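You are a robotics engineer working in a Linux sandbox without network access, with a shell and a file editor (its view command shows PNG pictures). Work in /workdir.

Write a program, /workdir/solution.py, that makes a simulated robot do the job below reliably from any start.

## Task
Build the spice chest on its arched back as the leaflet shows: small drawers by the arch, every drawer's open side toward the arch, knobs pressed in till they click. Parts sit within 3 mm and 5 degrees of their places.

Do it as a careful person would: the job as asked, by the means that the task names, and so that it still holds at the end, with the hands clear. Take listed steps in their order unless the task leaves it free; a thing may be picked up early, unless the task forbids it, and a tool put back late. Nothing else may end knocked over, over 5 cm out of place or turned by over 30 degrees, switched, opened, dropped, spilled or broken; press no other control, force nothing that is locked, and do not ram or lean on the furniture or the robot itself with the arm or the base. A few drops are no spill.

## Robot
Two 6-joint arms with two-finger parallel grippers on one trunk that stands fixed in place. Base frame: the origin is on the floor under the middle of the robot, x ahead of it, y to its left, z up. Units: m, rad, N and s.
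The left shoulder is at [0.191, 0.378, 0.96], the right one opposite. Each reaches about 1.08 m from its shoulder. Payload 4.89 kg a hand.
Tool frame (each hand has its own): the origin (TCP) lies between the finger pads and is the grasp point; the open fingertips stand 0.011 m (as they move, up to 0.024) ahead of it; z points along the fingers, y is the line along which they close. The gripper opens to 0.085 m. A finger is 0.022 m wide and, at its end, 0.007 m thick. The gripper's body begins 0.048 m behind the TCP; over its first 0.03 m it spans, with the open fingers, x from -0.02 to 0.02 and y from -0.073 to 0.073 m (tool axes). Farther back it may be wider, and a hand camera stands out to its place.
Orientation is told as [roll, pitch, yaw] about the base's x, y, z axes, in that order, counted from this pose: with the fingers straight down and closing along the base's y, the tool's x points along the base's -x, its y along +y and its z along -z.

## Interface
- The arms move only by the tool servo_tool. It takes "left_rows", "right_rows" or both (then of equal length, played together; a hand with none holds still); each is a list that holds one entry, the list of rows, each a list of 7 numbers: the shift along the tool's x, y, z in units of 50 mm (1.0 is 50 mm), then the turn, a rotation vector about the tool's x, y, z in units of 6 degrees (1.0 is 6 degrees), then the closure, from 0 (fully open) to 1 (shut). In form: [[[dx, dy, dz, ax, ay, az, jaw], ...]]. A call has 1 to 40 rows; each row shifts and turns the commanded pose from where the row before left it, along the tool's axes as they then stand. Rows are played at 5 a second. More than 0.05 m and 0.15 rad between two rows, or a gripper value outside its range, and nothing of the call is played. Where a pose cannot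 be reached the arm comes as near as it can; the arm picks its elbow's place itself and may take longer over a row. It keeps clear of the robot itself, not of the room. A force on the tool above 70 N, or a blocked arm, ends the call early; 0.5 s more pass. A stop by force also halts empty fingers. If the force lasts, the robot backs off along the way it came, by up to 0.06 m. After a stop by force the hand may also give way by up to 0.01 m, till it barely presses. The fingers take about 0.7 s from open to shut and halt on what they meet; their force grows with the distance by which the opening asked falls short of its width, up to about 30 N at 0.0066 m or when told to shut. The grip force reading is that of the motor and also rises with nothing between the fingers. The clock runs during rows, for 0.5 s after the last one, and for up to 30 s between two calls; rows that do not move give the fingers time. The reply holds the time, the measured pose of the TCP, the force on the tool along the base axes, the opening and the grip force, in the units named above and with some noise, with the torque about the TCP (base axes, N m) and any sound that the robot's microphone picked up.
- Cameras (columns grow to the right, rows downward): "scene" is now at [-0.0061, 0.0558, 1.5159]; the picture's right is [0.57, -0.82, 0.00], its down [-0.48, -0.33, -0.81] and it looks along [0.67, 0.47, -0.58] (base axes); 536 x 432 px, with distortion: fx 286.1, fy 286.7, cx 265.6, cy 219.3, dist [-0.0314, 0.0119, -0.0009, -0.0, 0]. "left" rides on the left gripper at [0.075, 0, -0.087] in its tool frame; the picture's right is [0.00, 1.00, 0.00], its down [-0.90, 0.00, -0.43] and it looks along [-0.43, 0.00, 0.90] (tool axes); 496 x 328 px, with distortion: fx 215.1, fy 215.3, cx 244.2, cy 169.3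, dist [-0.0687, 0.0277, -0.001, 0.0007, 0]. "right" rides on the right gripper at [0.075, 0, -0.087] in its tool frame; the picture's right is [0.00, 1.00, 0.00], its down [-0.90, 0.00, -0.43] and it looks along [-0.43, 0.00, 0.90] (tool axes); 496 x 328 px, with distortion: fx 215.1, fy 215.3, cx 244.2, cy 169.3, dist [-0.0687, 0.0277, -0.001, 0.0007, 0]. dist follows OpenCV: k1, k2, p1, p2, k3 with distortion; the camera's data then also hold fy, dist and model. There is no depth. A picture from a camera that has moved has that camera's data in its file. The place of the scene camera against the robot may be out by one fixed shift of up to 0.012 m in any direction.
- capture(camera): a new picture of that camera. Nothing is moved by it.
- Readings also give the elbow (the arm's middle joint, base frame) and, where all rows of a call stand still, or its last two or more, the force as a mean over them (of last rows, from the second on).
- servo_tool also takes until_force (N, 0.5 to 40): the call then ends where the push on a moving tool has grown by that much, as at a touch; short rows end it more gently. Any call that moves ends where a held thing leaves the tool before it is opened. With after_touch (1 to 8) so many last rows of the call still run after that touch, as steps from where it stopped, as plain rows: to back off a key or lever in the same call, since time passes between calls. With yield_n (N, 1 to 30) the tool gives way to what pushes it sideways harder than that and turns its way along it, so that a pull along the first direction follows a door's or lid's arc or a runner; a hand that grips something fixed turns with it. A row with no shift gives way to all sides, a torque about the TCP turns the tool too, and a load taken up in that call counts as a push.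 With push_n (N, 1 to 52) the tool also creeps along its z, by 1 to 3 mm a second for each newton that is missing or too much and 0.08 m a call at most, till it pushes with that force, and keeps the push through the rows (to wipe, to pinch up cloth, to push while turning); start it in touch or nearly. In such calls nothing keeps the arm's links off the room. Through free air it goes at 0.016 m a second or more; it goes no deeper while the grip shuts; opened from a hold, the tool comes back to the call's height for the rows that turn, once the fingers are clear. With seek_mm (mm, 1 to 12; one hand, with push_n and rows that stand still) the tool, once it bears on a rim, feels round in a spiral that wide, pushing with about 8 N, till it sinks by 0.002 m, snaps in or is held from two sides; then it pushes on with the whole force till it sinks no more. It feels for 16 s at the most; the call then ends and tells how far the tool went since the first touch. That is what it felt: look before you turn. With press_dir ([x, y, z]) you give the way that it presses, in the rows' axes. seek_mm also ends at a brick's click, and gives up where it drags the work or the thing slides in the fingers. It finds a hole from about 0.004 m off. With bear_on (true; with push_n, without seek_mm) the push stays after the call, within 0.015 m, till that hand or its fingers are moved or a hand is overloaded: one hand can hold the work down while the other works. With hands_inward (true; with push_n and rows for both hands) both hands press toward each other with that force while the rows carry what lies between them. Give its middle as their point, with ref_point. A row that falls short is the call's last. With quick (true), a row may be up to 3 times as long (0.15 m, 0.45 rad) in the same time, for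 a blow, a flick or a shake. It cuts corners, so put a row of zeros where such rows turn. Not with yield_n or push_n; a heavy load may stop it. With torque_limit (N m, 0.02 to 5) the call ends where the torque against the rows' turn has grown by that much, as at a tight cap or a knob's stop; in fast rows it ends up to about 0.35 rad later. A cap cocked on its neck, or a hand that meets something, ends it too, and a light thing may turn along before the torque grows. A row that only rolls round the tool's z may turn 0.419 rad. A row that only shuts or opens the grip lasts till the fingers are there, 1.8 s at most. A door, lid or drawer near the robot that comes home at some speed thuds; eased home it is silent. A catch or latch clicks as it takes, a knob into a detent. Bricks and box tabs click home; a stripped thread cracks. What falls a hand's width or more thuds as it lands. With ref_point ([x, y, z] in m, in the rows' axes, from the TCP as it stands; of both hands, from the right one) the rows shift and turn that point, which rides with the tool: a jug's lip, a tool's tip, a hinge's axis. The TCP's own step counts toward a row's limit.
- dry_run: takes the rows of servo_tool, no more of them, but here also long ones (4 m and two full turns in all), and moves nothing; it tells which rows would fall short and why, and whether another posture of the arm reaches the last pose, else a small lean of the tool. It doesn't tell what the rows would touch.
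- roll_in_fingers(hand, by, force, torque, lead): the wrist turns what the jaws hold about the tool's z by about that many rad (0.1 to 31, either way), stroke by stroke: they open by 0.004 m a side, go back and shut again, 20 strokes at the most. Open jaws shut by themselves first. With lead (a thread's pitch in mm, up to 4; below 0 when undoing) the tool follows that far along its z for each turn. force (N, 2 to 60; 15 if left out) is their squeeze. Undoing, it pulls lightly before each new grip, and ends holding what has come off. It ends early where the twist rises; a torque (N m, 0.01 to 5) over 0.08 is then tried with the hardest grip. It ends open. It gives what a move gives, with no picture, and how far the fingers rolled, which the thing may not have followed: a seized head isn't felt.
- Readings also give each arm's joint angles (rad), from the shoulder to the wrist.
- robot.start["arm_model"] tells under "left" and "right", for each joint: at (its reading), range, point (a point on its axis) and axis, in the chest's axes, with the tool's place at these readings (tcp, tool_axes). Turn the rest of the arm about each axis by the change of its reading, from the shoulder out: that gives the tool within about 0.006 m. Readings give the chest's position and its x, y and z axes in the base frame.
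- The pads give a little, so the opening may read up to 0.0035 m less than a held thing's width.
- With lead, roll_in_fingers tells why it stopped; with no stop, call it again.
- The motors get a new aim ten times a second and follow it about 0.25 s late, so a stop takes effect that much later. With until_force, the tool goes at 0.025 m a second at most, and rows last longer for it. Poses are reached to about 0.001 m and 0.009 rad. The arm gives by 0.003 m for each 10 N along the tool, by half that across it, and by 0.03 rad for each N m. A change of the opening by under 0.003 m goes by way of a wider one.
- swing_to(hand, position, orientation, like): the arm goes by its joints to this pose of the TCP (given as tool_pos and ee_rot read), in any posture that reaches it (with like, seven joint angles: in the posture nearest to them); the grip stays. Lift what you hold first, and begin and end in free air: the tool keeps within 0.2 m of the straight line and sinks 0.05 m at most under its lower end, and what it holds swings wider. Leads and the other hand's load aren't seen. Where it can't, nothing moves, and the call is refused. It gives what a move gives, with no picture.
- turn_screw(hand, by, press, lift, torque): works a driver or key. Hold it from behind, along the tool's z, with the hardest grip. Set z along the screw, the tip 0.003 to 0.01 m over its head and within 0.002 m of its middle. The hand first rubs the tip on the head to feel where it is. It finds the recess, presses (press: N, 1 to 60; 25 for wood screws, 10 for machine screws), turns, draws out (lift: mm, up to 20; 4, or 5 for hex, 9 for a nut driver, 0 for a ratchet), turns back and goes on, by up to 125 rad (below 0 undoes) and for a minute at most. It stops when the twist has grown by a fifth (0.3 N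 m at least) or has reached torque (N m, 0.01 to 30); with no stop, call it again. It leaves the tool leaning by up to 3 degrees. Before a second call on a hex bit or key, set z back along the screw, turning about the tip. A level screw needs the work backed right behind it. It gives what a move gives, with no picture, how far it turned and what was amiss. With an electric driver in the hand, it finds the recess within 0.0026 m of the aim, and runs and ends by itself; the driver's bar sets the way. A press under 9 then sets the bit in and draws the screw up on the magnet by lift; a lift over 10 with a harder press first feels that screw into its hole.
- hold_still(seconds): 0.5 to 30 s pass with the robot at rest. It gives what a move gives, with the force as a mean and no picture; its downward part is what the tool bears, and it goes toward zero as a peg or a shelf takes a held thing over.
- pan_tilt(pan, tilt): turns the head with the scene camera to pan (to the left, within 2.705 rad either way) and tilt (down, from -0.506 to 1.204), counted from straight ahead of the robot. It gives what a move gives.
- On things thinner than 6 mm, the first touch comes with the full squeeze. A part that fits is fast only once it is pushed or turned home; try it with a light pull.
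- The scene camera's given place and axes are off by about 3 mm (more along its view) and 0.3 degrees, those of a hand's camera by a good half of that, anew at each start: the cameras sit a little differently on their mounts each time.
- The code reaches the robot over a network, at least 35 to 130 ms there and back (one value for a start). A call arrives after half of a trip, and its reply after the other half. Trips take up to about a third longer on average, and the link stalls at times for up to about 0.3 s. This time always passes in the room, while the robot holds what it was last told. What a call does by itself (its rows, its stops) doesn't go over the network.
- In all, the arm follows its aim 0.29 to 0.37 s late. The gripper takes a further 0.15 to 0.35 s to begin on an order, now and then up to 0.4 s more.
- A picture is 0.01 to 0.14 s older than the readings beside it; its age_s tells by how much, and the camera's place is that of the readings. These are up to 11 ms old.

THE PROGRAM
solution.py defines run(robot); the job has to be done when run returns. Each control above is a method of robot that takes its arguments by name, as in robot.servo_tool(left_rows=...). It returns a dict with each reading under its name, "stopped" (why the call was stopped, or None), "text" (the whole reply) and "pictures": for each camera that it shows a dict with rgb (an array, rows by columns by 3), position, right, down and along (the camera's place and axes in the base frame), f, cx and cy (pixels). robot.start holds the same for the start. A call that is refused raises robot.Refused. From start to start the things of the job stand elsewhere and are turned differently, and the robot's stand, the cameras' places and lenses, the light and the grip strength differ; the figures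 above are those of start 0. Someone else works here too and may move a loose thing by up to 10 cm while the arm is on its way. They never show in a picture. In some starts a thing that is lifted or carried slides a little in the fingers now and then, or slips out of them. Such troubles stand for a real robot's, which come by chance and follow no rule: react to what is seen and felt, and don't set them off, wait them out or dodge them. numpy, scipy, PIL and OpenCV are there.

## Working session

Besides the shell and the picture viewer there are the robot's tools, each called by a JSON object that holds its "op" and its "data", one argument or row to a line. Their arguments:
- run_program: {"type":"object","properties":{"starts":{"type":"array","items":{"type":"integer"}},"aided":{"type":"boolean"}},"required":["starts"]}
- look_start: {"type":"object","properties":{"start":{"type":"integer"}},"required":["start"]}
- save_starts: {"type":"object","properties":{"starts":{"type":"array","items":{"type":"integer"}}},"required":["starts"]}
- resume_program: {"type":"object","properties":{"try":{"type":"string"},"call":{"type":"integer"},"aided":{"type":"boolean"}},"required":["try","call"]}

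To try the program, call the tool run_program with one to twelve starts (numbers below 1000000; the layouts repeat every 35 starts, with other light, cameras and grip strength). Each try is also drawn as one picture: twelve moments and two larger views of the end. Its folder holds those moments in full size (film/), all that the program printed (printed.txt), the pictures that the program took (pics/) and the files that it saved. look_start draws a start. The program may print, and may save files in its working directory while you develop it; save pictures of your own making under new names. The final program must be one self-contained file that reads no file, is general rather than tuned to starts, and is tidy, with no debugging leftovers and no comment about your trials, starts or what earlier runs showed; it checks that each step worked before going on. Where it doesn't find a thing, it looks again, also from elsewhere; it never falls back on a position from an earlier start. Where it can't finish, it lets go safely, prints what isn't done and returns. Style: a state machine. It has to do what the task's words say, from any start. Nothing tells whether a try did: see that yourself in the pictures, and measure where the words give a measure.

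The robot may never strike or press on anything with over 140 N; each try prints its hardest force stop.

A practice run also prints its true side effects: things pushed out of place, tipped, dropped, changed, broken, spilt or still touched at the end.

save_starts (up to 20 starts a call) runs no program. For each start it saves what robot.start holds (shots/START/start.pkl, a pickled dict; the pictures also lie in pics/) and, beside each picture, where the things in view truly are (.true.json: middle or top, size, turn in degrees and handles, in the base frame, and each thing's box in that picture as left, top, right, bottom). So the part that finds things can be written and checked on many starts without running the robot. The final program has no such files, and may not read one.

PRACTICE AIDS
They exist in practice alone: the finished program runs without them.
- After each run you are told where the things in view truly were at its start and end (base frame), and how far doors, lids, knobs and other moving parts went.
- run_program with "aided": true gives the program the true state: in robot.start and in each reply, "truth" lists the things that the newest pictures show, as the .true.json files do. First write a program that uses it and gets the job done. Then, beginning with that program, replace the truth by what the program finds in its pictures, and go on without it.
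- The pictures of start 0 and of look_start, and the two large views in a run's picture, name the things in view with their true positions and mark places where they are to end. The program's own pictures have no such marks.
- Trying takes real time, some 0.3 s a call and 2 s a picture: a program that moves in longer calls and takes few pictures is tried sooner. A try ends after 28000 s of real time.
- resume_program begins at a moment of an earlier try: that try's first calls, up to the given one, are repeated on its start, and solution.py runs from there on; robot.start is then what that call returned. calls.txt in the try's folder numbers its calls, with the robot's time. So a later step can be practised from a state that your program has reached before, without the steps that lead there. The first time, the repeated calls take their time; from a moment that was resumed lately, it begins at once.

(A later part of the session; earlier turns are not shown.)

```bash
cd /workdir && cat dev/head.py dev/src/10_geometry.py dev/src/20_parts.py dev/src/30_arms.py
```

```text
import os
os.environ['OPENBLAS_NUM_THREADS']='1'
import functools
import itertools
from collections import Counter, namedtuple

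import cv2
import numpy as np
from scipy.linalg import block_diag
from scipy.spatial.transform import Rotation

# --------------------------------------------------------------------------------------
# Geometry. A pose is a 4 x 4 matrix; a box is a pose and three half sizes.
# --------------------------------------------------------------------------------------

MM = 0.001
X, Y, UP = np.eye(3)
SIGNS = np.array(list(itertools.product((-1.0, 1.0), repeat=3)))


def norm(v):
    return np.linalg.norm(v, axis=-1)


def unit(v):
    v = np.asarray(v, float)
    return v / np.maximum(norm(v), 1e-12)[..., None]


def turn(vector):
    return cv2.Rodrigues(np.asarray(vector, float))[0]


def rotvec(R):
    return Rotation.from_matrix(R[:3, :3]).as_rotvec()


def pose(p=(0, 0, 0), R=np.eye(3)):
    T = np.eye(4)
    T[:3, :3], T[:3, 3] = R, p
    return T


def flat_pose(x, y, z, yaw=0.0):
    return pose((x, y, z), turn(UP * yaw))


def spun(T, angle):
    return T @ flat_pose(0, 0, 0, angle)


def inv(T):
    return pose(-T[:3, :3].T @ T[:3, 3], T[:3, :3].T)


def apply(T, points):
    return np.asarray(points) @ T[:3, :3].T + T[:3, 3]


def local(T, points):
    return (np.asarray(points) - T[:3, 3]) @ T[:3, :3]


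def shifted(T, by):
    return pose(T[:3, 3] + by, T[:3, :3])


def at_height(T, z):
    return shifted(T, UP * (z - T[2, 3]))


def turned_about(T, point, vector):
    return pose(point, turn(vector)) @ pose(-np.asarray(point)) @ T


def heading(v):
    return float(np.arctan2(v[1], v[0]))


def direction(azimuth):
    return np.array([np.cos(azimuth), np.sin(azimuth), 0.0])


def wrap(angle):
    return (angle + np.pi) % (2 * np.pi) - np.pi


def angle_between(a, b):
    return float(np.arccos(np.clip(unit(a) @ unit(b), -1, 1)))


def cross(a, b):
    return np.array([a[1] * b[2] - a[2] * b[1], a[2] * b[0] - a[0] * b[2], a[0] * b[1] - a[1] * b[0]])


def swing(a, b):
    """The shortest rotation vector that takes direction a to direction b."""
    return unit(cross(a, b)) * angle_between(a, b)


def axes(z, y):
    """The rotation with this z axis and with its y axis as near to y as may be."""
    z = unit(z)
    x = unit(cross(y, z))
    return np.column_stack([x, cross(z, x), z])


def bar(a, b, half_x, half_y, y=Y):
    """The box that runs from point a to point b."""
    a, b = np.asarray(a, float), np.asarray(b, float)
    return pose((a + b) / 2, axes(b - a, y)), np.array([half_x, half_y, norm(b - a) / 2])


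def moved_boxes(T, boxes):
    return [(T @ B, half) for B, half in boxes]


def corners(boxes):
    return np.vstack([apply(T, SIGNS * half) for T, half in boxes])


def box_points(boxes, spacing):
    """Points that cover the faces of the boxes."""
    out = []
    for T, half in boxes:
        ticks = [np.linspace(-1, 1, int(np.ceil(2 * h / spacing)) + 1) for h in half]
        grid = np.stack(np.meshgrid(*ticks), -1).reshape(-1, 3)
        out.append(apply(T, grid[np.abs(grid).max(1) > 0.999] * half))
    return np.vstack(out)


def clearance(boxes, others, enough=0.05):
    """The least gap between two sets of boxes, by separating axes; negative in overlap."""
    if not boxes or not others:
        return enough
    (A, a), (B, b) = (map(np.array, zip(*group)) for group in (boxes, others))
    i, j = np.nonzero(norm(A[:, None, :3, 3] - B[:, :3, 3]) < norm(a)[:, None] + norm(b) + enough)
    U, V = A[i, :3, :3], B[j, :3, :3]
    skew = np.cross(U[..., None], V[:, :, None], axis=1).reshape(-1, 3, 9) + 1e-9
    ways = unit(np.concatenate([U, V, skew], 2).transpose(0, 2, 1))
    apart = np.abs(ways @ (A[i] - B[j])[:, :3, 3:])
    gaps = apart - np.abs(ways @ U) @ a[i, :, None] - np.abs(ways @ V) @ b[j, :, None]
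    return gaps.max(1).min(initial=enough)


def hidden(eye, points, boxes):
    """Which points have a box between them and the eye."""
    if not boxes:
        return np.zeros(len(points), bool)
    T, half = map(np.array, zip(*boxes))
    start = T[:, :3, :3].transpose(0, 2, 1) @ (np.transpose(points) - T[:, :3, 3:])
    ray = T[:, :3, :3].transpose(0, 2, 1) @ (eye[:, None] - T[:, :3, 3:]) - start + 1e-12
    middle, within = -start / ray, (half[..., None] - 0.3 * MM) / np.abs(ray)
    enter, leave = (middle - within).max(1), (middle + within).min(1)
    return ((enter < leave) & (enter > 0) & (enter < 1)).any(0)


# --------------------------------------------------------------------------------------
# The parts. A part's frame lies in its middle: x along it, z up as it sits in the chest,
# and grooves, sockets or the open side toward +y. The chest's frame lies on the back's
# upper face, midway between the dowels, with y toward the arch.
# --------------------------------------------------------------------------------------

DEPTH = 70 * MM  # of the carcass, its boards and the drawers
BACK_THICKNESS = 9 * MM
DOWEL_X, DOWEL_Y, DOWEL_HEIGHT = 100 * MM, 31 * MM, 12 * MM
RACK_FLOOR, RACK_HEIGHT = 6 * MM, 16 * MM
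STEM_LENGTH, KNOB_HEAD = 10 * MM, 9 * MM  # the head's middle lies so far above the knob's


def rectangle(half_x, half_y):
    return [(-half_x, half_y), (-half_x, -half_y), (half_x, -half_y), (half_x, half_y)]


def hole(x, y, radius):
    return [(x + radius * np.cos(a), y - radius * np.sin(a)) for a in np.arange(12) * np.pi / 6]


class Shape:
    """A part's bounding box and its edges, sampled to points. Sizes are given in mm."""

    def __init__(self, name, material, size, middle=(0, 0, 0)):
        self.name, self.material = name, material
        self.half = np.array(size) * MM / 2
        self.boxes = [(pose(np.array(middle) * MM), self.half)]
        # For each sample: its point, the edge's direction, then for both faces that meet
        # there the normal and the way across the face to its far edge.
        self.edges = np.zeros((0, 6, 3))

    def edges_from(self, eye):
        return self.edges

    def add_edge(self, a, b, *faces):
        count = max(1, round(norm(b - a) / 3))
        for t in (np.arange(count) + 0.5) / count:
            row = [(a + t * (b - a)) * MM, unit(b - a), faces[0], faces[1] * MM, faces[2], faces[3] * MM]
            self.edges = np.concatenate([self.edges, [row]])

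    def add_prism(self, outline, low, high, top=True, bottom=True, uprights=True):
        """An upright prism; the outline runs with the wood on its left."""
        points = np.column_stack([outline, np.zeros(len(outline))])
        for a, b, c in zip(points, np.roll(points, -1, 0), np.roll(points, -2, 0)):
            out, next_out = cross(unit(b - a), UP), cross(unit(c - b), UP)
            if top:
                self.add_edge(a + high * UP, b + high * UP, UP, -9 * out, out, (low - high) * UP)
            if bottom:
                self.add_edge(a + low * UP, b + low * UP, -UP, -9 * out, out, (high - low) * UP)
            if uprights and cross(out, next_out)[2] > 0.5:
                self.add_edge(b + low * UP, b + high * UP, out, a - b, next_out, c - b)
        return self


class Turned(Shape):
    """A part turned on a lathe; its edges are its outline as it shows from the eye."""

    def __init__(self, name, material, profile):
        z, radius = np.array(profile, float).T
        super().__init__(name, material, (2 * radius.max(), 2 * radius.max(), np.ptp(z)))
        self.z = np.linspace(z[0], z[-1], 61) * MM
        self.radius = np.interp(self.z, z * MM, radius * MM)

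    def edges_from(self, eye):
        sight = unit(eye)
        aside = unit(cross(UP, sight) + 1e-9)
        upward, onward = cross(sight, aside), cross(UP, aside)
        sine, cosine = upward[2], np.copysign(max(abs(sight[2]), 0.07), sight[2])
        middle, extent = self.z * sine, self.radius * abs(cosine)
        low, high = (middle - extent).min(), (middle + extent).max()
        levels = low + (high - low) * (1 - np.cos(np.linspace(0.08, np.pi - 0.08, 22))) / 2
        offsets = (levels[:, None] - middle) / cosine
        widths = np.sqrt(np.maximum(self.radius ** 2 - offsets ** 2, 0))
        widest = np.arange(len(levels)), widths.argmax(1)
        spine = np.outer(self.z[widest[1]], UP) + np.outer(offsets[widest], onward)
        flank = np.outer(widths[widest], aside)
        points = np.vstack([spine + flank, (spine - flank)[::-1]])
        inward = unit(np.cross(sight, np.roll(points, -1, 0) - np.roll(points, 1, 0)))
        front = np.broadcast_to(sight, points.shape)
        return np.stack([points, np.cross(inward, sight), front, 9 * MM * inward, -front, 9 * MM * inward], 1)


def board_shape(name, length, shoulders, thickness, notches=(), end=0):
    """Notches are (middle, width at the face, width at the bottom, depth)."""
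    outline = rectangle(shoulders / 2, thickness / 2)
    for x, mouth, bottom, deep in sorted(notches, reverse=True):
        y = thickness / 2
        outline += [(x + mouth / 2, y), (x + bottom / 2, y - deep), (x - bottom / 2, y - deep), (x - mouth / 2, y)]
    shape = Shape(name, "cherry", (length, thickness, 70))
    shape.add_prism(outline, -35, 35, uprights=end < thickness)
    if end:
        shape.add_prism(rectangle(length / 2, end / 2), -31, 31, top=False, bottom=False)
    return shape


def box_shape(name, size, holes):
    x, y, z = np.array(size) / 2
    shape = Shape(name, "pine", size).add_prism(rectangle(x, y), -z, z)
    for at in holes:
        shape.add_prism(hole(at, 0, 4.8), -z, z, bottom=False, uprights=False)
    return shape


def back_shape():
    radius = (106 ** 2 + 34 ** 2) / (2 * 34)
    angles = np.linspace(1, -1, 25) * np.arcsin(106 / radius)
    arch = [(radius * np.sin(a), 110 - radius * (1 - np.cos(a))) for a in angles]
    shape = Shape("arched back", "cherry", (212, 186, 9), middle=(0, 17, -4.5))
    shape.add_prism([(-106, -76), (106, -76)] + arch, -9, 0, uprights=False)
    for x, y in rectangle(DOWEL_X, DOWEL_Y):
        shape.boxes.append(bar((x, y, 0), (x, y, DOWEL_HEIGHT), 3 * MM, 3 * MM))
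    return shape.add_prism(hole(0, 94, 4.8), -9, 0, bottom=False, uprights=False)


GROOVES = [(x, 8.6, 8.6, 3) for x in (-32.67, 32.67)]
BACK = back_shape()
SIDE = board_shape("side", 152, 152, 12, [(-62, 7.6, 10.8, 6), (0, 10.6, 10.6, 4), (62, 7.6, 10.8, 6)])
PLAIN = board_shape("plain dovetailed board", 199, 187, 12, end=10)
GROOVED = board_shape("grooved dovetailed board", 199, 187, 12, GROOVES, end=10)
SHELF = board_shape("shelf", 195, 191, 10, GROOVES, end=10)
DIVIDER = board_shape("divider", 56, 53, 8, end=8)
WIDE = box_shape("wide drawer", (186, 50, 70), [0])
SMALL = box_shape("small drawer", (56, 50, 70), [0])
BLOCK = box_shape("knob block", (190, 48, 22), [-67.5, -22.5, 22.5, 67.5])
KNOB = Turned("knob", "walnut", [(-15, 4.2), (-14, 4.5), (-5.2, 4.5), (-5, 7.5), (-1.5, 5.2), (2, 5.2),
                                 (5.5, 9.8), (9, 10.2), (12, 9.8), (13.5, 8), (15, 3)])
BOARDS = (SIDE, PLAIN, GROOVED, SHELF, DIVIDER)
DRAWERS = (WIDE, SMALL)

Place = namedtuple("Place", "shape x y z spins entry")  # entry: how far above home it engages
QUARTER = np.pi / 2
DRAWER_PLACES = [Place(SMALL, x * 65.33 * MM, 30.5 * MM, DEPTH / 2, (0,), DEPTH) for x in (-1, 1, 0)]
DRAWER_PLACES.append(Place(WIDE, 0, -30.5 * MM, DEPTH / 2, (0,), DEPTH))
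LEAFLET = [Place(SIDE, DOWEL_X, 0, DEPTH / 2, (QUARTER,), DOWEL_HEIGHT),
           Place(SIDE, -DOWEL_X, 0, DEPTH / 2, (-QUARTER,), DOWEL_HEIGHT),
           Place(PLAIN, 0, -62 * MM, DEPTH / 2, (0, np.pi), DEPTH),
           Place(GROOVED, 0, 62 * MM, DEPTH / 2, (np.pi,), DEPTH),
           Place(SHELF, 0, 0, DEPTH / 2, (0,), DEPTH),
           *(Place(DIVIDER, x * 32.67 * MM, 30.5 * MM, DEPTH / 2, (QUARTER, -QUARTER), DEPTH) for x in (-1, 1)),
           *DRAWER_PLACES,
           *(Place(KNOB, drawer.x, drawer.y, DEPTH + KNOB.half[2] - STEM_LENGTH,
                   tuple(np.arange(16) * np.pi / 8), STEM_LENGTH) for drawer in DRAWER_PLACES)]
KIT = Counter([BACK, BLOCK] + [place.shape for place in LEAFLET])


class Part:
    """A shape and where it was last seen. It moves with its carrier: a hand or the back."""

    def __init__(self, shape, T):
        self.shape, self.offset, self.carrier = shape, T, None
        self.certainty = 0.0  # of a drawer: the evidence that its open side is toward +y

    @property
    def T(self):
        return self.carrier.T @ self.offset if self.carrier else self.offset

    @T.setter
    def T(self, T):
        self.offset = inv(self.carrier.T) @ T if self.carrier else T

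    def ride(self, carrier):
        self.carrier, self.T = carrier, self.T

    @property
    def p(self):
        return self.T[:3, 3]

    @property
    def boxes(self):
        return moved_boxes(self.T, self.shape.boxes)


def boxes_of(parts):
    return [box for part in parts for box in part.boxes]


# --------------------------------------------------------------------------------------
# The arms: kinematics, the room that they take up, and motion.
# --------------------------------------------------------------------------------------

OPEN = 0.085
FINGERS_DOWN = np.diag([-1.0, 1.0, -1.0])
CAMERA_ALONG = unit([-0.4297, 0, 0.903])
CAMERA = pose((0.075, 0, -0.087), np.column_stack([Y, cross(CAMERA_ALONG, Y), CAMERA_ALONG]))
CLEAR_SIGHT = unit([-0.24, 0, 0.97])  # tool axes: the middle of what the fingers leave free
ROW_SHIFT, ROW_TURN = 0.05, np.radians(6)


def fingertip(width):
    """How far the fingertips stand ahead of the TCP at this opening."""
    return min(0.024, np.sqrt(0.0572 ** 2 - (width / 2 - 0.005) ** 2) - 0.0321)


@functools.lru_cache(maxsize=None)
def hand_boxes(width):
    """The gripper, its camera and the wrist, in the tool frame."""
    tip, gap = fingertip(width), width / 2
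    boxes = [bar((0, 0, -0.062), (0, 0, -0.1), 0.036, 0.045),
             bar((0, 0, -0.1), (0, 0, -0.2), 0.04, 0.04),
             (CAMERA @ pose((0, 0, -0.014)), np.array([0.03, 0.018, 0.014]))]
    elbow = 0.056 + 0.25 * gap, -0.055 - 0.55 * gap
    links = [((gap + 0.0038, tip), (gap + 0.0038, tip - 0.038), 0.011, 0.0038),
             ((gap + 0.009, tip - 0.016), (gap + 0.016, tip - 0.05), 0.0135, 0.005),
             ((gap + 0.015, tip - 0.036), (gap + 0.015, tip - 0.058), 0.018, 0.015),
             ((gap + 0.008, tip - 0.045), (0.013, -0.083), 0.0195, 0.007),
             ((gap + 0.024, tip - 0.048), elbow, 0.0135, 0.009),
             (elbow, (0.03, -0.092), 0.0135, 0.009)]
    for side in (-1, 1):
        for a, b, half_x, half_y in links:
            boxes.append(bar((0, side * a[0], a[1]), (0, side * b[0], b[1]), half_x, half_y))
    return boxes


class Arm:
    """One arm with its hand; its link lengths come from the robot's own arm model."""

    def __init__(self, rig, name):
        self.rig, self.name = rig, name
        self.jaw = 0.0
        self.mount = np.eye(4)  # correction of the hand camera's given place
        model = rig.readings["arm_model"][name]
        point, axis, tcp = (np.array(model[key]) for key in ("point", "axis", "tcp"))
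        across = axis[1]
        self.base = point[0] + rig.readings["chest position"]
        self.upper = norm(np.cross(point[3] - point[1], across))
        self.fore = norm(np.cross(point[4] - point[3], across))
        self.wrist = abs((tcp - point[5]) @ axis[5])
        self.tool = abs((tcp - point[5]) @ axis[6])
        self.offset = (point[5] - point[0]) @ across

    def read(self, what):
        return self.rig.readings[f"{self.name}_{what}"]

    @property
    def T(self):
        R = Rotation.from_euler("xyz", self.read("ee_rot")).as_matrix()
        return pose(self.read("tool_pos"), R @ FINGERS_DOWN)

    @property
    def width(self):
        return self.read("gripper_width")

    @property
    def other(self):
        return self.rig.right if self is self.rig.left else self.rig.left

    def bearing(self, point):
        return heading(np.asarray(point) - self.base)

    def wrist_frame(self, p, z):
        """The wrist's centre, the normal of the arm's plane and the last link but one."""
        centre = p - self.tool * z
        d = centre - self.base
        azimuth = heading(d) - np.arcsin(np.clip(self.offset / np.hypot(d[0], d[1]), -1, 1))
        across = direction(azimuth + np.pi / 2)
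        return centre, across, unit(cross(z, across))

    def posture(self, T):
        """Spare reach (m), the last joint's angle, and nearness to the wrist's singularity."""
        z = T[:3, 2]
        centre, across, link = self.wrist_frame(T[:3, 3], z)
        stretch = norm(centre - self.wrist * link - self.offset * across - self.base)
        spin = np.arctan2(cross(link, T[:3, 0]) @ z, -link @ T[:3, 0])
        return self.upper + self.fore - stretch, spin, abs(z @ across)

    def reaches(self, T, spare=0.008):
        left, spin, singular = self.posture(T)
        return spare <= left < 0.6 and abs(spin) < 2.93 and singular < 0.93

    def within_reach(self, T, spare=0.012):
        """The pose, drawn toward the shoulder as far as it must be."""
        return shifted(T, -1.2 * max(0, spare - self.posture(T)[0]) * direction(self.bearing(T[:3, 3])))

    def boxes(self, T=None, width=None):
        """The hand and the arm's links in the base frame."""
        T = self.T if T is None else T
        width = self.width if width is None else width
        z = T[:3, 2]
        centre, across, link = self.wrist_frame(T[:3, 3], z)
        knuckle = centre - self.wrist * link
        inward = self.offset * across
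        span = knuckle - inward - self.base
        d = norm(span)
        along = (d * d + self.upper ** 2 - self.fore ** 2) / (2 * d)
        rise = np.sqrt(max(self.upper ** 2 - along ** 2, 0))
        elbow = self.base + unit(span) * along + cross(unit(span), across) * rise
        return moved_boxes(T, hand_boxes(round(width, 3))) + [
            bar(centre + 0.06 * z, centre - 0.06 * z, 0.042, 0.042, link),
            bar(centre, knuckle - 0.06 * link, 0.042, 0.042, across),
            bar(knuckle, knuckle - 1.4 * inward, 0.042, 0.042, UP),
            bar(knuckle - inward, elbow, 0.045, 0.045, across),
            bar(elbow - 0.4 * inward, elbow + 1.5 * inward, 0.062, 0.062, UP),
            bar(elbow + inward, self.base + inward, 0.058, 0.058, across)]

    def line(self, A, B, step):
        """Poses from A to B, at most one row apart; the last joint stays within its range."""
        spin_a, spin_b = self.posture(A)[1], self.posture(B)[1]
        tilt = swing(A[:3, 2], B[:3, 2])

        def between(t):
            p, z = A[:3, 3] * (1 - t) + B[:3, 3] * t, turn(tilt * t) @ A[:3, 2]
            x = turn(-z * (spin_a * (1 - t) + spin_b * t)) @ -self.wrist_frame(p, z)[2]
            return pose(p, axes(z, cross(z, x)))

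        count = max(1, int(np.ceil(norm(B[:3, 3] - A[:3, 3]) / step)))
        while True:
            poses = [between(i / count) for i in range(count + 1)]
            worst = max(norm(rotvec(inv(a) @ b)) for a, b in zip(poses, poses[1:]))
            if worst <= 0.14 or count > 400:
                return poses[1:]
            count = max(count + 1, int(count * worst / 0.14))

    def path(self, goals, step=0.045):
        poses = [self.T]
        for goal in goals:
            poses += self.line(poses[-1], goal, step)
        return poses

    def rows(self, goals, step=0.045):
        poses = self.path(goals, step)
        steps = [inv(a) @ b for a, b in zip(poses, poses[1:])]
        return [[*(D[:3, 3] / ROW_SHIFT).tolist(), *(rotvec(D) / ROW_TURN).tolist(), self.jaw]
                for D in steps]

    def still(self, count):
        return [[0.0] * 6 + [self.jaw]] * count

    def move(self, *goals, step=0.045, rest=0, **options):
        """Goes through the goals in straight lines. Tells why it was stopped, or None."""
        return self.rig.play({self: self.rows(goals, step) + self.still(rest)}, **options)

    def settle(self, goal, points=((0, 0, 0),), within=0.7 * MM, tries=4):
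        """Corrects the pose till these points of the tool frame are over their places."""
        for _ in range(tries):
            error = apply(goal, points) - apply(self.T, points)
            if norm(error * (1, 1, 0.5)).max() < within:
                break
            self.move(goal)

    def set_jaw(self, width):
        self.jaw = float(np.clip(1 - width / OPEN, 0, 1))

    def grip(self, width):
        self.set_jaw(width)
        self.rig.play({self: self.still(2)})

    def looking(self, target, distance, azimuth, elevation):
        """The tool pose whose camera sees the target along this azimuth, downward by elevation."""
        pitch = elevation - np.arctan2(CLEAR_SIGHT[2], -CLEAR_SIGHT[0])
        R = turn(UP * azimuth) @ turn(Y * pitch) @ FINGERS_DOWN
        return pose(target - R @ (distance * CLEAR_SIGHT + CAMERA[:3, 3]), R)


class Rig:
    """The robot: both arms, the cameras and the newest readings."""

    def __init__(self, robot):
        self.robot, self.readings = robot, robot.start
        self.heard = ""
        self.left, self.right = Arm(self, "left"), Arm(self, "right")
        self.arms = (self.left, self.right)

    def play(self, rows, **options):
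        """Plays the rows of one or both arms. Tells why it was stopped, or None."""
        count = max(map(len, rows.values()))
        rows = {arm: own + arm.still(count - len(own)) for arm, own in rows.items()}
        for first in range(0, count, 40):
            call = {f"{arm.name}_rows": [own[first:first + 40]] for arm, own in rows.items()}
            self.readings = self.robot.servo_tool(**call, **options)
            self.heard += str(self.readings.get("heard", ""))
            if self.readings["stopped"]:
                break
        return self.readings["stopped"]

    def view(self, arm=None):
        """A new picture from this arm's hand camera, or from the scene camera."""
        camera = arm.name if arm else "scene"
        picture = self.robot.capture(camera=camera)["pictures"][camera]
        return View(picture, arm, self.left.boxes() + self.right.boxes())
```

```bash
cd /workdir && cat dev/src/40_views.py dev/src/50_fitting.py dev/src/60_bench.py
```

```text
# --------------------------------------------------------------------------------------
# Pictures.
# --------------------------------------------------------------------------------------

def ramp(value, low, high):
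    return np.clip((value - low) / (high - low), 0, 1)


class View:
    """A picture with its camera, what the robot hides in it, and a map of each material."""

    def __init__(self, picture, arm, robot_boxes):
        self.arm = arm
        self.rgb = np.asarray(picture["rgb"], np.float32)
        self.linear = (self.rgb / 255) ** 2.2
        self.size = np.array(self.rgb.shape[1::-1])
        self.focal = np.array([picture["f"], picture.get("fy", picture["f"])])
        self.centre = np.array([picture["cx"], picture["cy"]])
        self.distortion = np.array(picture.get("dist", np.zeros(5)), float)
        self.given = pose(picture["position"], axes(picture["along"], picture["down"]))
        if arm:
            self.given = arm.T @ CAMERA
        self.free = 1 - self.cover(robot_boxes, 5)
        red, green, blue = np.log(cv2.GaussianBlur(self.rgb, (0, 0), 0.6) + 6).transpose(2, 0, 1)
        warmth = red - green - 0.4 * (green - blue)
        self.maps = {
            "cherry": ramp(warmth, 0.1, 0.22),
            "walnut": ramp(warmth, 0.03, 0.13) * ramp(-red, -5.4, -5.15),
            "pine": ramp(green, 4.4, 4.8) * ramp(-warmth, -0.2, -0.1) * ramp(red - green, -0.05, -0.01),
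        }

    @property
    def T(self):
        return self.given @ self.arm.mount if self.arm else self.given

    @property
    def eye(self):
        return self.T[:3, 3]

    def pixels(self, q):
        """Pixels of points given in the camera's own frame."""
        depth = np.maximum(q[..., 2], 1e-4)
        x, y = q[..., 0] / depth, q[..., 1] / depth
        shrink = np.minimum(1, 4 / np.sqrt(x * x + y * y + 1e-12))
        x, y = x * shrink, y * shrink
        r = np.minimum(x * x + y * y, 3)
        k1, k2, p1, p2, k3 = self.distortion
        gain = 1 + r * (k1 + r * (k2 + r * k3))
        u = x * gain + 2 * p1 * x * y + p2 * (r + 2 * x * x)
        v = y * gain + 2 * p2 * x * y + p1 * (r + 2 * y * y)
        return np.stack([u, v], -1) * self.focal + self.centre

    def project(self, points):
        return self.pixels(local(self.T, points))

    def cover(self, boxes, grow):
        """A picture that is 1 where the boxes show, grown by so many pixels."""
        mask = np.zeros(self.rgb.shape[:2], np.uint8)
        for box in boxes:
            q = local(self.T, box_points([box], box[1].max() / 2))
            uv = self.pixels(q[q[:, 2] > 0.004])
            if len(uv) > 2:
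                cv2.fillConvexPoly(mask, cv2.convexHull(uv.round().astype(np.int32)), 1)
        return cv2.dilate(mask, np.ones((2 * grow + 1,) * 2, np.uint8)).astype(np.float32)


def sample(image, uv, smooth=cv2.INTER_LINEAR):
    """The image's values at these pixels; 0 outside of it."""
    where = uv.reshape(len(uv), -1, 2).astype(np.float32)
    return cv2.remap(image, where, None, smooth).reshape(uv.shape[:-1] + image.shape[2:])


# --------------------------------------------------------------------------------------
# Fitting the parts' edges to pictures.
# --------------------------------------------------------------------------------------

EDGE_NOISE = 1.0  # pixels
VIEW_SPREAD = np.diag(np.repeat([0.3 * MM, 0.001], 3))
MOUNT_SPREAD = np.diag(np.repeat([3 * MM, 0.005], 3))


def visible_edges(part, view, blockers):
    """The part's edge samples that show clearly: points, pixels, normals, inward signs."""
    edges = part.shape.edges_from(local(part.T, view.eye)) @ part.T[:3, :3].T
    points = edges[:, 0] + part.p
    uv = view.project(points)
    facing = np.einsum("nfk,nk->nf", edges[:, (2, 4)], unit(view.eye - points)) > 0
    keep = facing.any(1) & (uv > 6).all(1) & (uv < view.size - 7).all(1)
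    edges, points, uv, facing = edges[keep], points[keep], uv[keep], facing[keep]
    if not len(points):
        return points, uv, uv, np.zeros(0)
    along = view.project(points + MM * edges[:, 1]) - uv
    normal = unit(along)[:, ::-1] * (1, -1)
    across = view.project(points[:, None] + edges[:, (3, 5)]) - uv[:, None]
    breadth = np.einsum("nfk,nk->nf", across, normal) * facing
    sliver = ((np.abs(breadth) > 0.3) & (np.abs(breadth) < 2.2)).any(1)
    widest = breadth[np.arange(len(uv)), np.abs(breadth).argmax(1)]
    end_on = np.abs((edges[:, 1] * unit(view.eye - points)).sum(1)) > 0.95
    keep = ~sliver & ~end_on & (sample(view.free, uv) > 0.99) & ~hidden(view.eye, points, blockers)
    return points[keep], uv[keep], normal[keep], np.sign(widest[keep])


def find_edges(view, material, uv, normal, inward, reach):
    """How far along each normal the picture's edge lies, and how clear it is (0 to 1)."""
    steps = np.arange(-reach - 2, reach + 2.1, 0.5)
    line = uv[:, None] + steps[:, None] * normal[:, None]
    aside = 0.6 * normal[:, None, ::-1] * (1, -1)
    profile = sum(sample(view.linear, line + s * aside, cv2.INTER_CUBIC) for s in (-1, 1)) / 2
    slope = norm(profile[:, 2:] - profile[:, :-2])
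    level = np.maximum(profile, 0) + 0.004
    contrast = norm((level[:, 6:] - level[:, :-6]) / (level[:, 6:] + level[:, :-6]))
    before, here, after = slope[:, 1:-3], slope[:, 2:-2], slope[:, 3:-1]
    behind = line[:, 3:-3] + 2 * (inward[:, None] * normal)[:, None]
    wood = sample(view.maps[material], behind)
    clear = ramp(contrast, 0.07, 0.35) * (0.25 + 0.75 * wood) * ((here >= before) & (here > after))
    best = np.arange(len(uv)), (clear * np.exp(-0.5 * (steps[3:-3] / reach) ** 2)).argmax(1)
    bend = np.minimum(before[best] - 2 * here[best] + after[best], -1e-9)
    return steps[3:-3][best[1]] + np.clip(0.25 * (before[best] - after[best]) / bend, -0.5, 0.5), clear[best]


def small_motion(v):
    return pose(v[:3], turn(v[3:]))


def fit(loose, views, fixed=(), blockers=(), reaches=(5, 3, 1.5, 1.5), calibrate=()):
    """Moves parts till their edges lie on those in the pictures.

    `loose` maps each part to how far it may be off. `fixed` parts steady the pictures and
    their carriers. The cameras of the arms in `calibrate` are refitted as well.
    """
    parts = list(loose) + list(fixed)
    spreads = {**loose, **dict.fromkeys(views, VIEW_SPREAD), **dict.fromkeys(calibrate, MOUNT_SPREAD)}
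    column = {thing: np.arange(6 * i, 6 * i + 6) for i, thing in enumerate(spreads)}
    total = np.zeros(6 * len(spreads))
    for reach in reaches:
        solid = list(blockers) + boxes_of(parts)
        terms = []
        for view, part in itertools.product(views, parts):
            points, uv, normal, inward = visible_edges(part, view, solid)
            if len(points) < 4:
                continue
            q = local(view.T, points)
            pull = np.einsum("nak,nk->na", view.pixels(q[:, None] + 1e-5 * np.eye(3)) - uv[:, None], normal) / 1e-5
            slopes = dict.fromkeys((view, view.arm), -np.hstack([pull, np.cross(q, pull)]))
            pull = pull @ view.T[:3, :3].T
            for body in loose.keys() & {part, part.carrier}:
                slopes[body] = np.hstack([pull, np.cross(points - body.p, pull)])
            things = [thing for thing in slopes if thing in column]
            terms.append((np.concatenate([column[thing] for thing in things]),
                          np.hstack([slopes[thing] @ spreads[thing] for thing in things]),
                          *find_edges(view, part.shape.material, uv, normal, inward, reach)))
        change = np.zeros(len(total))
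        for scale in (1, 0.5, 0.3, 0.25):
            H, b = np.eye(len(total)), -total
            for own, J, offset, clear in terms:
                weight = clear / (1 + ((J @ change[own] - offset) / (scale * reach)) ** 2) ** 2 / EDGE_NOISE ** 2
                H[np.ix_(own, own)] += (J.T * weight) @ J
                b[own] += J.T @ (weight * offset)
            change = np.linalg.solve(H, b)
        for part in loose:
            total[column[part]] += change[column[part]]
            part.T = pose(part.p) @ small_motion(loose[part] @ change[column[part]]) @ pose(-part.p) @ part.T
        for arm in calibrate:
            total[column[arm]] += change[column[arm]]
            arm.mount = arm.mount @ small_motion(MOUNT_SPREAD @ change[column[arm]])


class Support(namedtuple("Support", "share count")):
    """The share of a part's visible edge samples that the pictures bear out, and their number."""

    @property
    def score(self):
        return (self.share - 0.45) * self.count


def support(part, views, blockers=()):
    hits = []
    for view in views:
        points, uv, normal, inward = visible_edges(part, view, list(blockers) + part.boxes)
        if len(points):
            offset, clear = find_edges(view, part.shape.material, uv, normal, inward, 1.5)
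            hits += list(ramp(clear, 0, 0.5) * ramp(-np.abs(offset), -1.5, -0.5))
    return Support(float(sum(hits) / (len(hits) + 3)), len(hits))


def on_bench(shift=0.02, lift=1.5 * MM, tilt=0.004):
    """How far a part that stands on something level may be off."""
    return np.diag([shift, shift, lift, tilt, tilt, 10 * shift])


def in_hand(arm):
    """How far a part between two flat pads may be off."""
    R = arm.T[:3, :3]
    return block_diag(R, R) @ np.diag([5 * MM, MM, 5 * MM, 0.015, 0.1, 0.01])


# --------------------------------------------------------------------------------------
# The bench: what is known of the things on it, and moving the arms among them.
# --------------------------------------------------------------------------------------

ROOM = 12 * MM  # kept free around a travelling hand and its load


class Trouble(Exception):
    """A step did not work out."""


class Bench:
    def __init__(self, rig):
        self.rig = rig
        self.frame = np.eye(4)  # on the table top amid the kit, with x away from the robot
        self.parts = []  # all that was found, be it loose, in a hand or built in
        self.rack = []  # its box, once it is known
        self.outline = np.zeros((0, 3))  # points that are known to lie over the table
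        self.unseen = []  # boxes over what has not been looked at yet

    @property
    def back(self):
        return next((part for part in self.parts if part.shape is BACK), None)

    @property
    def z(self):
        return self.frame[2, 3]

    @property
    def missing(self):
        return KIT - Counter(part.shape for part in self.parts)

    @property
    def built(self):
        return self.carried_by(self.back) if self.back else []

    def loose(self, *shapes):
        return [part for part in self.carried_by(None) if part.shape in shapes]

    def carried_by(self, carrier):
        return [part for part in self.parts if part.carrier is carrier]

    def others(self, *parts):
        return boxes_of(part for part in self.parts if part not in parts)

    def add(self, part):
        self.parts.append(part)
        self.outline = np.vstack([self.outline, corners(part.boxes[:1])])

    def on_table(self, points, margin):
        hull = cv2.convexHull(self.outline[:, :2].astype(np.float32))
        return all(cv2.pointPolygonTest(hull, (float(x), float(y)), True) > margin for x, y, _ in points)

    def surroundings(self):
        """The table, the rack, and fences behind and beside the kit, where other things stand."""
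        points = local(self.frame, np.vstack([self.outline, self.frame[:3, 3]]))
        low, high = points.min(0), points.max(0)
        fences = [(pose((0.1, 0, -0.05)), np.array([0.33, 1.2, 0.05])),
                  (pose((high[0] + 0.185, 0, 0)), np.array([0.1, 1.2, 0.3])),
                  (pose((0, max(high[1], 0.35) + 0.35, 0)), np.array([1, 0.1, 1]))]
        return moved_boxes(self.frame, fences) + self.rack + self.unseen

    def obstacles(self, arm, but=()):
        return self.surroundings() + self.others(*self.carried_by(arm), *but)

    def body(self, arm, T, width=None):
        """The arm and its load with the tool at T."""
        load = [Part(part.shape, T @ part.offset) for part in self.carried_by(arm)]
        return arm.boxes(T, width) + boxes_of(load)

    def route(self, arm, goal):
        """Waypoints to the goal that keep clear of everything, or None."""
        if clearance(self.body(arm, goal), arm.other.boxes()) < ROOM:
            return None
        start, obstacles = arm.T, self.obstacles(arm) + arm.other.boxes()
        ends = [(T[:3, 3], clearance(self.body(arm, T), obstacles) - MM) for T in (start, goal)]

        def free(T):
            needed = min([ROOM] + [room for p, room in ends if norm(T[:3, 3] - p) < 0.06])
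            return arm.reaches(T, 0) and clearance(self.body(arm, T), obstacles) > needed

        def aloft(T, lift, inward):
            T = at_height(T, max(start[2, 3], goal[2, 3]) + lift)
            return arm.within_reach(shifted(T, -inward * direction(arm.bearing(T[:3, 3]))))

        routes = [[goal]]
        for lift, inward in ((0, 0), (0.04, 0), (0, 0.1), (0.1, 0), (0.1, 0.15), (0.2, 0), (0.25, 0.2)):
            first, second = aloft(start, lift, inward), aloft(goal, lift, inward)
            routes += [[first, goal], [second, goal], [first, second, goal]]
        return next((way for way in routes if all(map(free, arm.path(way, 0.025)[1:]))), None)

    def follow(self, arm, goal, rest=0):
        """Takes the hand to the goal if there is a free way, and tells whether there was."""
        route = self.route(arm, goal)
        step = 0.03 if self.carried_by(arm) else 0.045
        if route and (arm.move(*route, step=step, rest=rest) or norm(arm.T[:3, 3] - goal[:3, 3]) > 0.015):
            raise Trouble(f"the {arm.name} arm was stopped on its way")
        return bool(route)

    def go(self, arm, goal, rest=0):
        """Takes the hand to the goal; the other arm makes way if it has to."""
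        for in_the_way in ((), (arm.other,), (arm, arm.other)):
            self.park(*in_the_way)
            if self.follow(arm, goal, rest):
                return
        raise Trouble(f"there is no free way for the {arm.name} arm")

    def park(self, *arms):
        for arm in arms:
            azimuth = arm.bearing(apply(self.frame, (0, 0.3 if arm is self.rig.left else -0.3, 0)))
            goal = pose(arm.base + 0.5 * direction(azimuth), turn(UP * azimuth) @ FINGERS_DOWN)
            goal = at_height(goal, self.z + 0.3)
            if norm(goal[:3, 3] - arm.T[:3, 3]) > 0.02:
                self.follow(arm, goal)

    def vantage(self, arm, target, distance, azimuths, elevation, avoid=()):
        """The free pose whose view of the target is most like the one asked for, or None."""
        obstacles, blockers = self.obstacles(arm) + list(avoid), self.others() + list(avoid)
        changes = itertools.product(np.arange(-8, 9) * 0.25, (0, -0.15, 0.15, -0.35, 0.35, -0.6), (1, 1.3, 1.7))
        for aside, steeper, farther in sorted(changes, key=lambda c: abs(c[0]) + 2 * abs(c[1]) + 1.5 * c[2]):
            for azimuth in azimuths:
                T = arm.looking(target, distance * farther, azimuth + aside, elevation + steeper)
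                if (arm.reaches(T, 0.015) and not hidden((T @ CAMERA)[:3, 3], [target], blockers)[0]
                        and clearance(self.body(arm, T, OPEN), obstacles) > 1.5 * ROOM):
                    return T
        return None

    def look(self, arm, target, distance, azimuths, elevation, avoid=()):
        """Takes an open hand's camera to a vantage. Gives its view in a list, which may be empty."""
        T = self.vantage(arm, target, distance, azimuths, elevation, avoid)
        if T is None:
            return []
        arm.set_jaw(OPEN)
        self.go(arm, T, rest=1)
        return [self.rig.view(arm)]

    def nearest_arm(self, point):
        return min(self.rig.arms, key=lambda arm: norm(arm.base - point))
```

```bash
cd /workdir && cat dev/src/70_finding.py dev/src/80_grasps.py
```

```text
# --------------------------------------------------------------------------------------
# Finding the parts.
# --------------------------------------------------------------------------------------

FAMILIES = ((BACK,), (PLAIN, GROOVED, SHELF), (SIDE,), (DIVIDER,), (WIDE,), (SMALL,), (BLOCK,), (KNOB,))
LOOK_ALIKE = {SIDE: (0, np.pi), GROOVED: (0, np.pi), SHELF: (0, np.pi), SMALL: (0, QUARTER)}
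LYING_KNOB = pose((0, 0, 8 * MM), turn(X * np.radians(76)))  # with its stem toward +y
FOUND, LOST = 0.6, 0.4  # shares of support


class Plane:
    """A level square of the room, as the pictures show it from above."""

    def __init__(self, centre, radius, z, cell=2 * MM):
        ticks = np.arange(-radius, radius, cell, dtype=np.float32)
        x, y = np.meshgrid(float(centre[0]) + ticks, float(centre[1]) + ticks)
        self.points, self.cell, self.z = np.stack([x, y, np.full_like(x, z)], -1), cell, z

    def seen(self, view):
        """Each cell's pixel, and how much this picture counts there."""
        uv = view.project(self.points).astype(np.float32)
        return uv, (sample(view.free, uv) > 0.99) / norm(self.points - view.eye).astype(np.float32) ** 2

    def vacant(self, boxes):
        """1 where none of the boxes stands at this height."""
        mask = np.ones(self.points.shape[:2], np.uint8)
        for points in (corners([box]) for box in boxes):
            if points[:, 2].max() > self.z - 8 * MM:
                cells = (points[:, :2] - self.points[0, 0, :2]) / self.cell
                cv2.fillConvexPoly(mask, cv2.convexHull(cells.round().astype(np.int32)), 0)
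        return mask


def match_outline(shape, views, centre, radius, z, count, taken):
    """The likeliest poses of an upright part whose frame is at height z, by its upper rim."""
    edges = shape.edges[shape.edges[:, 2, 2] > 0.9]
    rim, outward = edges[:, 0], edges[:, 4]
    extent = norm(rim[:, :2]).max()
    plane = Plane(centre, radius + extent + 0.01, z + rim[0, 2])
    angles = np.arange(8, dtype=np.float32) * np.float32(np.pi / 8)
    edge, wood, seen = 0, 0, 0.2
    for view in views:
        uv, weight = plane.seen(view)
        image = cv2.GaussianBlur(np.log(sample(view.rgb, uv) + 20), (0, 0), 0.6)
        gx, gy = cv2.Sobel(image, -1, 1, 0), cv2.Sobel(image, -1, 0, 1)
        straight, slanted = (gx * gx - gy * gy).sum(2), 2 * (gx * gy).sum(2)
        lines = (np.sqrt(np.maximum(straight * np.cos(2 * a) + slanted * np.sin(2 * a), 0)) for a in angles)
        edge = edge + np.stack([cv2.dilate(ramp(line, 0.3, 1.2), np.ones((2, 2))) for line in lines]) * weight
        wood, seen = wood + sample(view.maps[shape.material], uv) * weight, seen + weight
    edge, wood = (edge / seen).reshape(8, -1), wood / seen * plane.vacant(taken)
    near = norm(plane.points[..., :2] - centre[:2]) < radius
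    start, wood = np.flatnonzero((cv2.dilate(wood, np.ones((7, 7))) > 0.5) & near), wood.ravel()
    order = np.argsort(np.arange(len(rim)) * 0.618 % 1)[:72]
    found = []
    for yaw in np.arange(0, 2 * np.pi if shape is BACK else np.pi, min(0.1, 4 * MM / extent)):
        points, normals = rim @ turn(UP * yaw).T, outward @ turn(UP * yaw).T
        on, inside = (np.round(p[:, :2] / plane.cell).astype(int) @ (1, len(near))
                      for p in (points, points - 4 * MM * normals))
        bins = np.round(np.arctan2(normals[:, 1], normals[:, 0]) / angles[1]).astype(int) % 8
        cells, score = start, np.zeros(len(start))
        for batch, keep in zip(np.split(order, (14, 30)), (1500, 300, 25)):
            score = score + sum(edge[bins[i], cells + on[i]] * wood[cells + inside[i]] for i in batch)
            best = np.argsort(-score)[:keep]
            cells, score = cells[best], score[best]
        found += [(s / len(order), cell, yaw) for s, cell in zip(score, cells)]
    poses = []
    for score, cell, yaw in sorted(found, reverse=True):
        x, y, _ = plane.points.reshape(-1, 3)[cell]
        if score < 0.2 or len(poses) == count:
            break
        if all(norm(T[:2, 3] - (x, y)) > 0.02 for T in poses):
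            poses.append(flat_pose(x, y, z, yaw))
    return poses


def match_heads(views, centre, radius, z, count, taken):
    """Round walnut patches at height z: each one's middle, and the way that it tails off."""
    plane = Plane(centre, radius, z)
    wood, seen = 0, 0.2
    for view in views:
        uv, weight = plane.seen(view)
        wood, seen = wood + sample(view.maps["walnut"], uv) * weight, seen + weight
    wood = (wood / seen) ** 2
    blob = (cv2.GaussianBlur(wood, (0, 0), 2.5) - cv2.GaussianBlur(wood, (0, 0), 8)) * plane.vacant(taken)
    peaks = np.argwhere((blob == cv2.dilate(blob, np.ones((11, 11)))) & (blob > 0.22))
    angles = np.arange(36) * np.pi / 18
    spokes = np.arange(6, 11)[:, None, None] * np.column_stack([np.cos(angles), np.sin(angles)])
    for row, column in sorted(peaks, key=lambda peak: -blob[tuple(peak)])[:count]:
        tail = sample(wood, spokes + (column, row)).sum(0)
        yield plane.points[row, column], angles[(tail + np.roll(tail, 1) + np.roll(tail, -1)).argmax()]


def guesses(bench, shape, views, centre, radius, count):
    """Poses in which a part of this shape may rest on the table, in the rack or in the block."""
    taken = bench.others()
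    if shape is not KNOB:
        height = BACK_THICKNESS if shape is BACK else shape.half[2] + RACK_FLOOR * (shape in BOARDS)
        return match_outline(shape, views, centre, radius, bench.z + height, count, taken)
    poses = []
    for rest in (pose((0, 0, 15 * MM)), pose((0, 0, 27 * MM)), LYING_KNOB, pose((0, 0, 15 * MM), turn(X * np.pi))):
        head = apply(rest, UP * KNOB_HEAD)
        for (x, y, _), tail in match_heads(views, centre, radius, bench.z + head[2], count, taken):
            poses.append(flat_pose(x, y, bench.z, tail - QUARTER) @ shifted(rest, -head * (1, 1, 0)))
    return poses


def closest(views, point, count=4):
    """The views that show this point best."""
    def cost(view):
        shown = sample(view.free, view.project(point + 0.03 * SIGNS)).mean()
        return norm(view.eye - point) / (shown + 0.05)

    return sorted(views, key=cost)[:count]


def look_alikes(shapes, T, views, blockers):
    """Each of these shapes in each way that it might be mistaken at T, fitted and rated."""
    for shape in shapes:
        for spin in LOOK_ALIKE.get(shape, (0,)):
            part = Part(shape, spun(T, spin))
            fit({part: on_bench()}, views, blockers=blockers, reaches=(3, 1.5))
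            yield support(part, views, blockers), part


def identify(bench, views, centre, radius, families=FAMILIES):
    """Adds to the bench the missing parts that the views show near the centre."""
    for family in families:
        shapes = [shape for shape in family if bench.missing[shape]]
        if not shapes:
            continue
        rated, blockers = [], bench.others() + bench.rack
        count = 2 + sum(bench.missing[shape] for shape in shapes)
        for T in guesses(bench, shapes[0], closest(views, centre), centre, radius, count):
            rough, near = Part(shapes[0], T), closest(views, T[:3, 3])
            fit({rough: on_bench()}, near, blockers=blockers, reaches=(5, 2.5))
            rated += look_alikes(shapes, rough.T, near, blockers)
        for seen, part in sorted(rated, key=lambda pair: -pair[0].score):
            if seen.share > FOUND and bench.missing[part.shape] and not overlaps(part, bench.parts):
                bench.add(part)
                orient(part, views, blockers)


def overlaps(part, parts):
    for other in parts:
        allowed = 12 * MM if {part.shape, other.shape} == {KNOB, BLOCK} else 6 * MM
        if clearance(part.boxes[:1], other.boxes[:1]) < -allowed:
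            return True
    return False


def hollowness(drawer, side, view, blockers):
    """Evidence, from -1 to 1, that this long face is open: it darkens under the front's edge."""
    half_x, half_y, _ = drawer.shape.half
    row = np.outer(np.linspace(-1, 1, 15), X * (half_x - 9 * MM)) + side * half_y * Y
    bands = [apply(drawer.T, row + UP * z) for z in (30 * MM, 18 * MM)]
    if unit(view.eye - bands[0][7]) @ drawer.T[:3, 1] * side < 0.3:
        return 0.0
    pixels = [view.project(band) for band in bands]
    shown = np.all([(sample(view.free, uv) > 0.99) & ~hidden(view.eye, band, blockers)
                    for uv, band in zip(pixels, bands)], 0)
    if shown.sum() < 4:
        return 0.0
    upper, lower = (np.log(sample(view.rgb, uv)[shown, 2] + 6) for uv in pixels)
    weight = ramp(norm(pixels[0] - pixels[1]).mean(), 4, 10)
    return weight * np.clip(np.median(upper - lower) / 0.12 - 1, -1, 1)


def orient(part, views, blockers):
    """Turns a drawer's frame so that its open side lies toward +y. Tells whether it did."""
    if part.shape not in DRAWERS:
        return False
    evidence = part.certainty + sum(side * hollowness(part, side, view, blockers)
                                    for view in views for side in (1, -1))
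    part.T, part.certainty = spun(part.T, np.pi * (evidence < 0)), abs(evidence)
    return evidence < 0


def review(bench, views):
    """Refits the loose parts that the views show, and forgets those that are gone."""
    for part in bench.loose(*BOARDS, *DRAWERS, BLOCK, KNOB):
        trial, blockers = Part(part.shape, part.T), bench.others(part) + bench.rack
        near = [view for view in closest(views, part.p) if norm(view.eye - part.p) < 0.42]
        if support(trial, near, blockers).count > 60:
            fit({trial: on_bench(3 * MM)}, near, blockers=blockers, reaches=(3, 1.5))
            if support(trial, near, blockers).share < LOST:
                bench.parts.remove(part)


def fit_chest(bench, views, loose=None, reaches=(6, 3, 1.5, 1.5)):
    """Fits the chest as far as it is built, and these parts with it. Gives its support."""
    back, loose = bench.back, loose or {}
    back.T = flat_pose(*back.p[:2], bench.z + BACK_THICKNESS, heading(back.T[:3, 0]))
    fixed = [part for part in bench.built if part not in loose]
    fit({**loose, back: on_bench(4 * MM, 0.3 * MM, 0.001)}, views, fixed, bench.others(back, *fixed, *loose), reaches)
    shares, counts = np.array([support(part, views, bench.others(part)) for part in [back] + fixed]).T
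    return Support(shares @ counts / (counts.sum() + 1), counts.sum())


# --------------------------------------------------------------------------------------
# Choosing grasps, free spots and the place of work.
# --------------------------------------------------------------------------------------

Hold = namedtuple("Hold", "T width depth cost")  # T: the tool's pose in the part's frame
Move = namedtuple("Move", "part arm hold goal")  # goal: where the part is to go
SLACK = 18 * MM  # by which the fingers open wider than a part


def holds_about(pad, approach, closing, width, depth, tilts):
    """Holds with the pads' middles at `pad` and the hand leaning about the line of closing."""
    holds = []
    for tilt, sign in itertools.product({*tilts, *(-t for t in tilts)}, (1, -1)):
        z = turn(closing * tilt) @ approach
        T = pose(pad + z * (depth / 2 - fingertip(width)), axes(z, sign * closing))
        holds.append(Hold(T, width, depth, abs(tilt)))
    return holds


@functools.lru_cache(maxsize=None)
def building_holds(shape):
    """Holds from above, with which the part can go into its place."""
    if shape is KNOB:
        return [hold for a in np.arange(8) * np.pi / 8
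                for hold in holds_about(UP * KNOB_HEAD, -UP, direction(a), 20.5 * MM, 14 * MM, np.arange(6) * 0.19)]
    depth = 12 * MM if shape in DRAWERS else 28 * MM
    pad = UP * (DEPTH - depth) / 2
    return [hold for closing in ((Y, X) if shape is SMALL else (Y,))
            for hold in holds_about(pad, -UP, closing, 2 * shape.half @ closing, depth, np.arange(5) * 0.14)]


def opening(hold):
    return min(OPEN, hold.width + SLACK)


def backed_off(T, by):
    return T @ pose((0, 0, -by))


def release_height(shape, offset, width):
    """How far above home a part is let go: the fingers cannot follow a drawer into the chest."""
    if shape not in DRAWERS:
        return 0.0
    return DEPTH / 2 + 2 * MM - local(offset, corners(hand_boxes(round(width, 3))))[:, 2].min()


def place_poses(back_pose, place):
    return [back_pose @ flat_pose(place.x, place.y, place.z, spin) for spin in place.spins]


def usable(bench, arm, part, hold, T, rise=0.025):
    """Whether the hand can come and go with this hold on the part at T, and lift it by `rise`."""
    tool = T @ hold.T
    poses = [tool, backed_off(tool, hold.depth + 8 * MM), shifted(tool, UP * rise)]
    if not all(arm.reaches(at, 0.006) for at in poses):
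        return False
    obstacles = bench.obstacles(arm, [part])
    return all(clearance(arm.boxes(at, width), obstacles, 0.01) > 1.5 * MM
               for at, width in zip([tool] + poses, (hold.width, opening(hold), opening(hold), hold.width)))


def awkwardness(bench, arm, tool):
    """Grows with a stretched arm, a wound-up wrist, and a hand that juts toward the far side."""
    spare, spin, _ = arm.posture(tool)
    outward = tool[:3, :3].T @ bench.frame[:3, 0]
    return 4 * max(0, 0.03 - spare) + 0.3 * max(0, abs(spin) - 2.5) + 0.03 * (outward[0] + abs(outward[1]))


def plan_move(bench, part, T, goals, holds, place=None, arms=None):
    """The easiest way to take the part from T to one of the goals, or None."""
    options = [(hold.cost + awkwardness(bench, arm, T @ hold.T) + 0.1 * norm(arm.base - T[:3, 3]), arm, hold)
               for arm in arms or bench.rig.arms for hold in holds if arm.reaches(T @ hold.T, 0.006)]
    for _, arm, hold in sorted(options, key=lambda option: option[0]):
        if usable(bench, arm, part, hold, T):
            goal = best_goal(bench, arm, part, hold, goals, place)
            if goal is not None:
                return Move(part, arm, hold, goal)
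    return None


def best_goal(bench, arm, part, hold, goals, place=None):
    """The easiest of the goals that the part can be brought to with this hold, or None."""
    height = release_height(part.shape, inv(hold.T), hold.width) + MM if place else 0.0
    rise = place.entry + 0.016 - height if place else 0.025
    for goal in sorted(goals, key=lambda T: awkwardness(bench, arm, T @ hold.T)):
        if usable(bench, arm, part, hold, shifted(goal, UP * height), rise):
            return goal
    return None


def free_spots(bench, part, avoid=()):
    """Points of the table with room for the part and a hand, the handiest first."""
    taken = bench.others(part) + bench.rack + list(avoid)
    size = np.array([part.shape.half[1], part.shape.half[0], 0.1])
    arm = part.carrier if part.carrier in bench.rig.arms else bench.nearest_arm(part.p)
    spots = []
    for x, y in itertools.product(np.arange(-0.14, 0.2, 0.02), np.arange(-0.6, 0.5, 0.02)):
        T = bench.frame @ pose((x, y, 0))
        if bench.on_table(corners([(T, size)]), -0.02):
            room = clearance([(T, size)], taken, 0.07)
            if room > 0.02:
                spots.append((abs(norm(T[:3, 3] - arm.base) - 0.75) + 0.2 * norm(T[:3, 3] - part.p) - 5 * room, T))
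    chosen = []
    for _, T in sorted(spots, key=lambda spot: spot[0]):
        if all(norm(T[:3, 3] - other[:3, 3]) > 0.05 for other in chosen):
            chosen.append(T)
    return chosen[:6]


def resting_poses(shape, spot):
    """Ways to leave a part on a spot from which it is easy to take again."""
    if shape is KNOB:
        return [spun(spun(spot, yaw - QUARTER) @ LYING_KNOB, roll)
                for yaw in (0, 0.4, -0.4) for roll in np.arange(16) * np.pi / 8]
    yaws = np.arange(4) * QUARTER if shape is SMALL else (QUARTER, -QUARTER)
    return [spot @ flat_pose(0, 0, shape.half[2], yaw) for yaw in yaws]


def shortfall(bench, back_pose):
    """By how much the arms fall short of building at ease on a back that lies here."""
    worst = 0.0
    for place in LEAFLET:
        over = pose(apply(back_pose, (place.x, place.y, DEPTH + place.entry + 0.02)), FINGERS_DOWN)
        wanted = 0.025 if place.shape in BOARDS else -0.025
        for arm in {bench.nearest_arm(part.p) for part in bench.loose(place.shape)}:
            worst = max(worst, wanted - arm.posture(over)[0])
    return worst


def work_place(bench):
    """Where the back should lie to be within reach, its way there, and the parts in that way."""
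    back = bench.back
    fixed = bench.rack + boxes_of(bench.loose(*BOARDS, BLOCK))
    movable = bench.loose(*DRAWERS, KNOB)
    options = []
    for x, y in itertools.product(np.arange(-16, 4) * 0.015, np.arange(-10, 11) * 0.015):
        shift = bench.frame[:3, :3] @ (x, y, 0)
        way = [Part(BACK, shifted(back.T, shift * t)).boxes[0] for t in (1, 0.75, 0.5, 0.25)]
        if (bench.on_table(corners(way[:1]), -0.03)
                and clearance(way, fixed) > min(0.008, clearance(back.boxes, fixed) - MM)):
            in_the_way = [part for part in movable if clearance(way[:1], part.boxes) < 0.022
                          or clearance(way, part.boxes) < min(0.006, clearance(back.boxes, part.boxes) - MM)]
            cramped = max(0, 0.035 - clearance(way[:1], fixed))
            cost = 20 * (shortfall(bench, shifted(back.T, shift)) + cramped) + 0.4 * len(in_the_way) + norm(shift)
            options.append((cost + 0.1 * shift.any(), shifted(back.T, shift), way, in_the_way))
    return min(options, key=lambda option: option[0])[1:]
```

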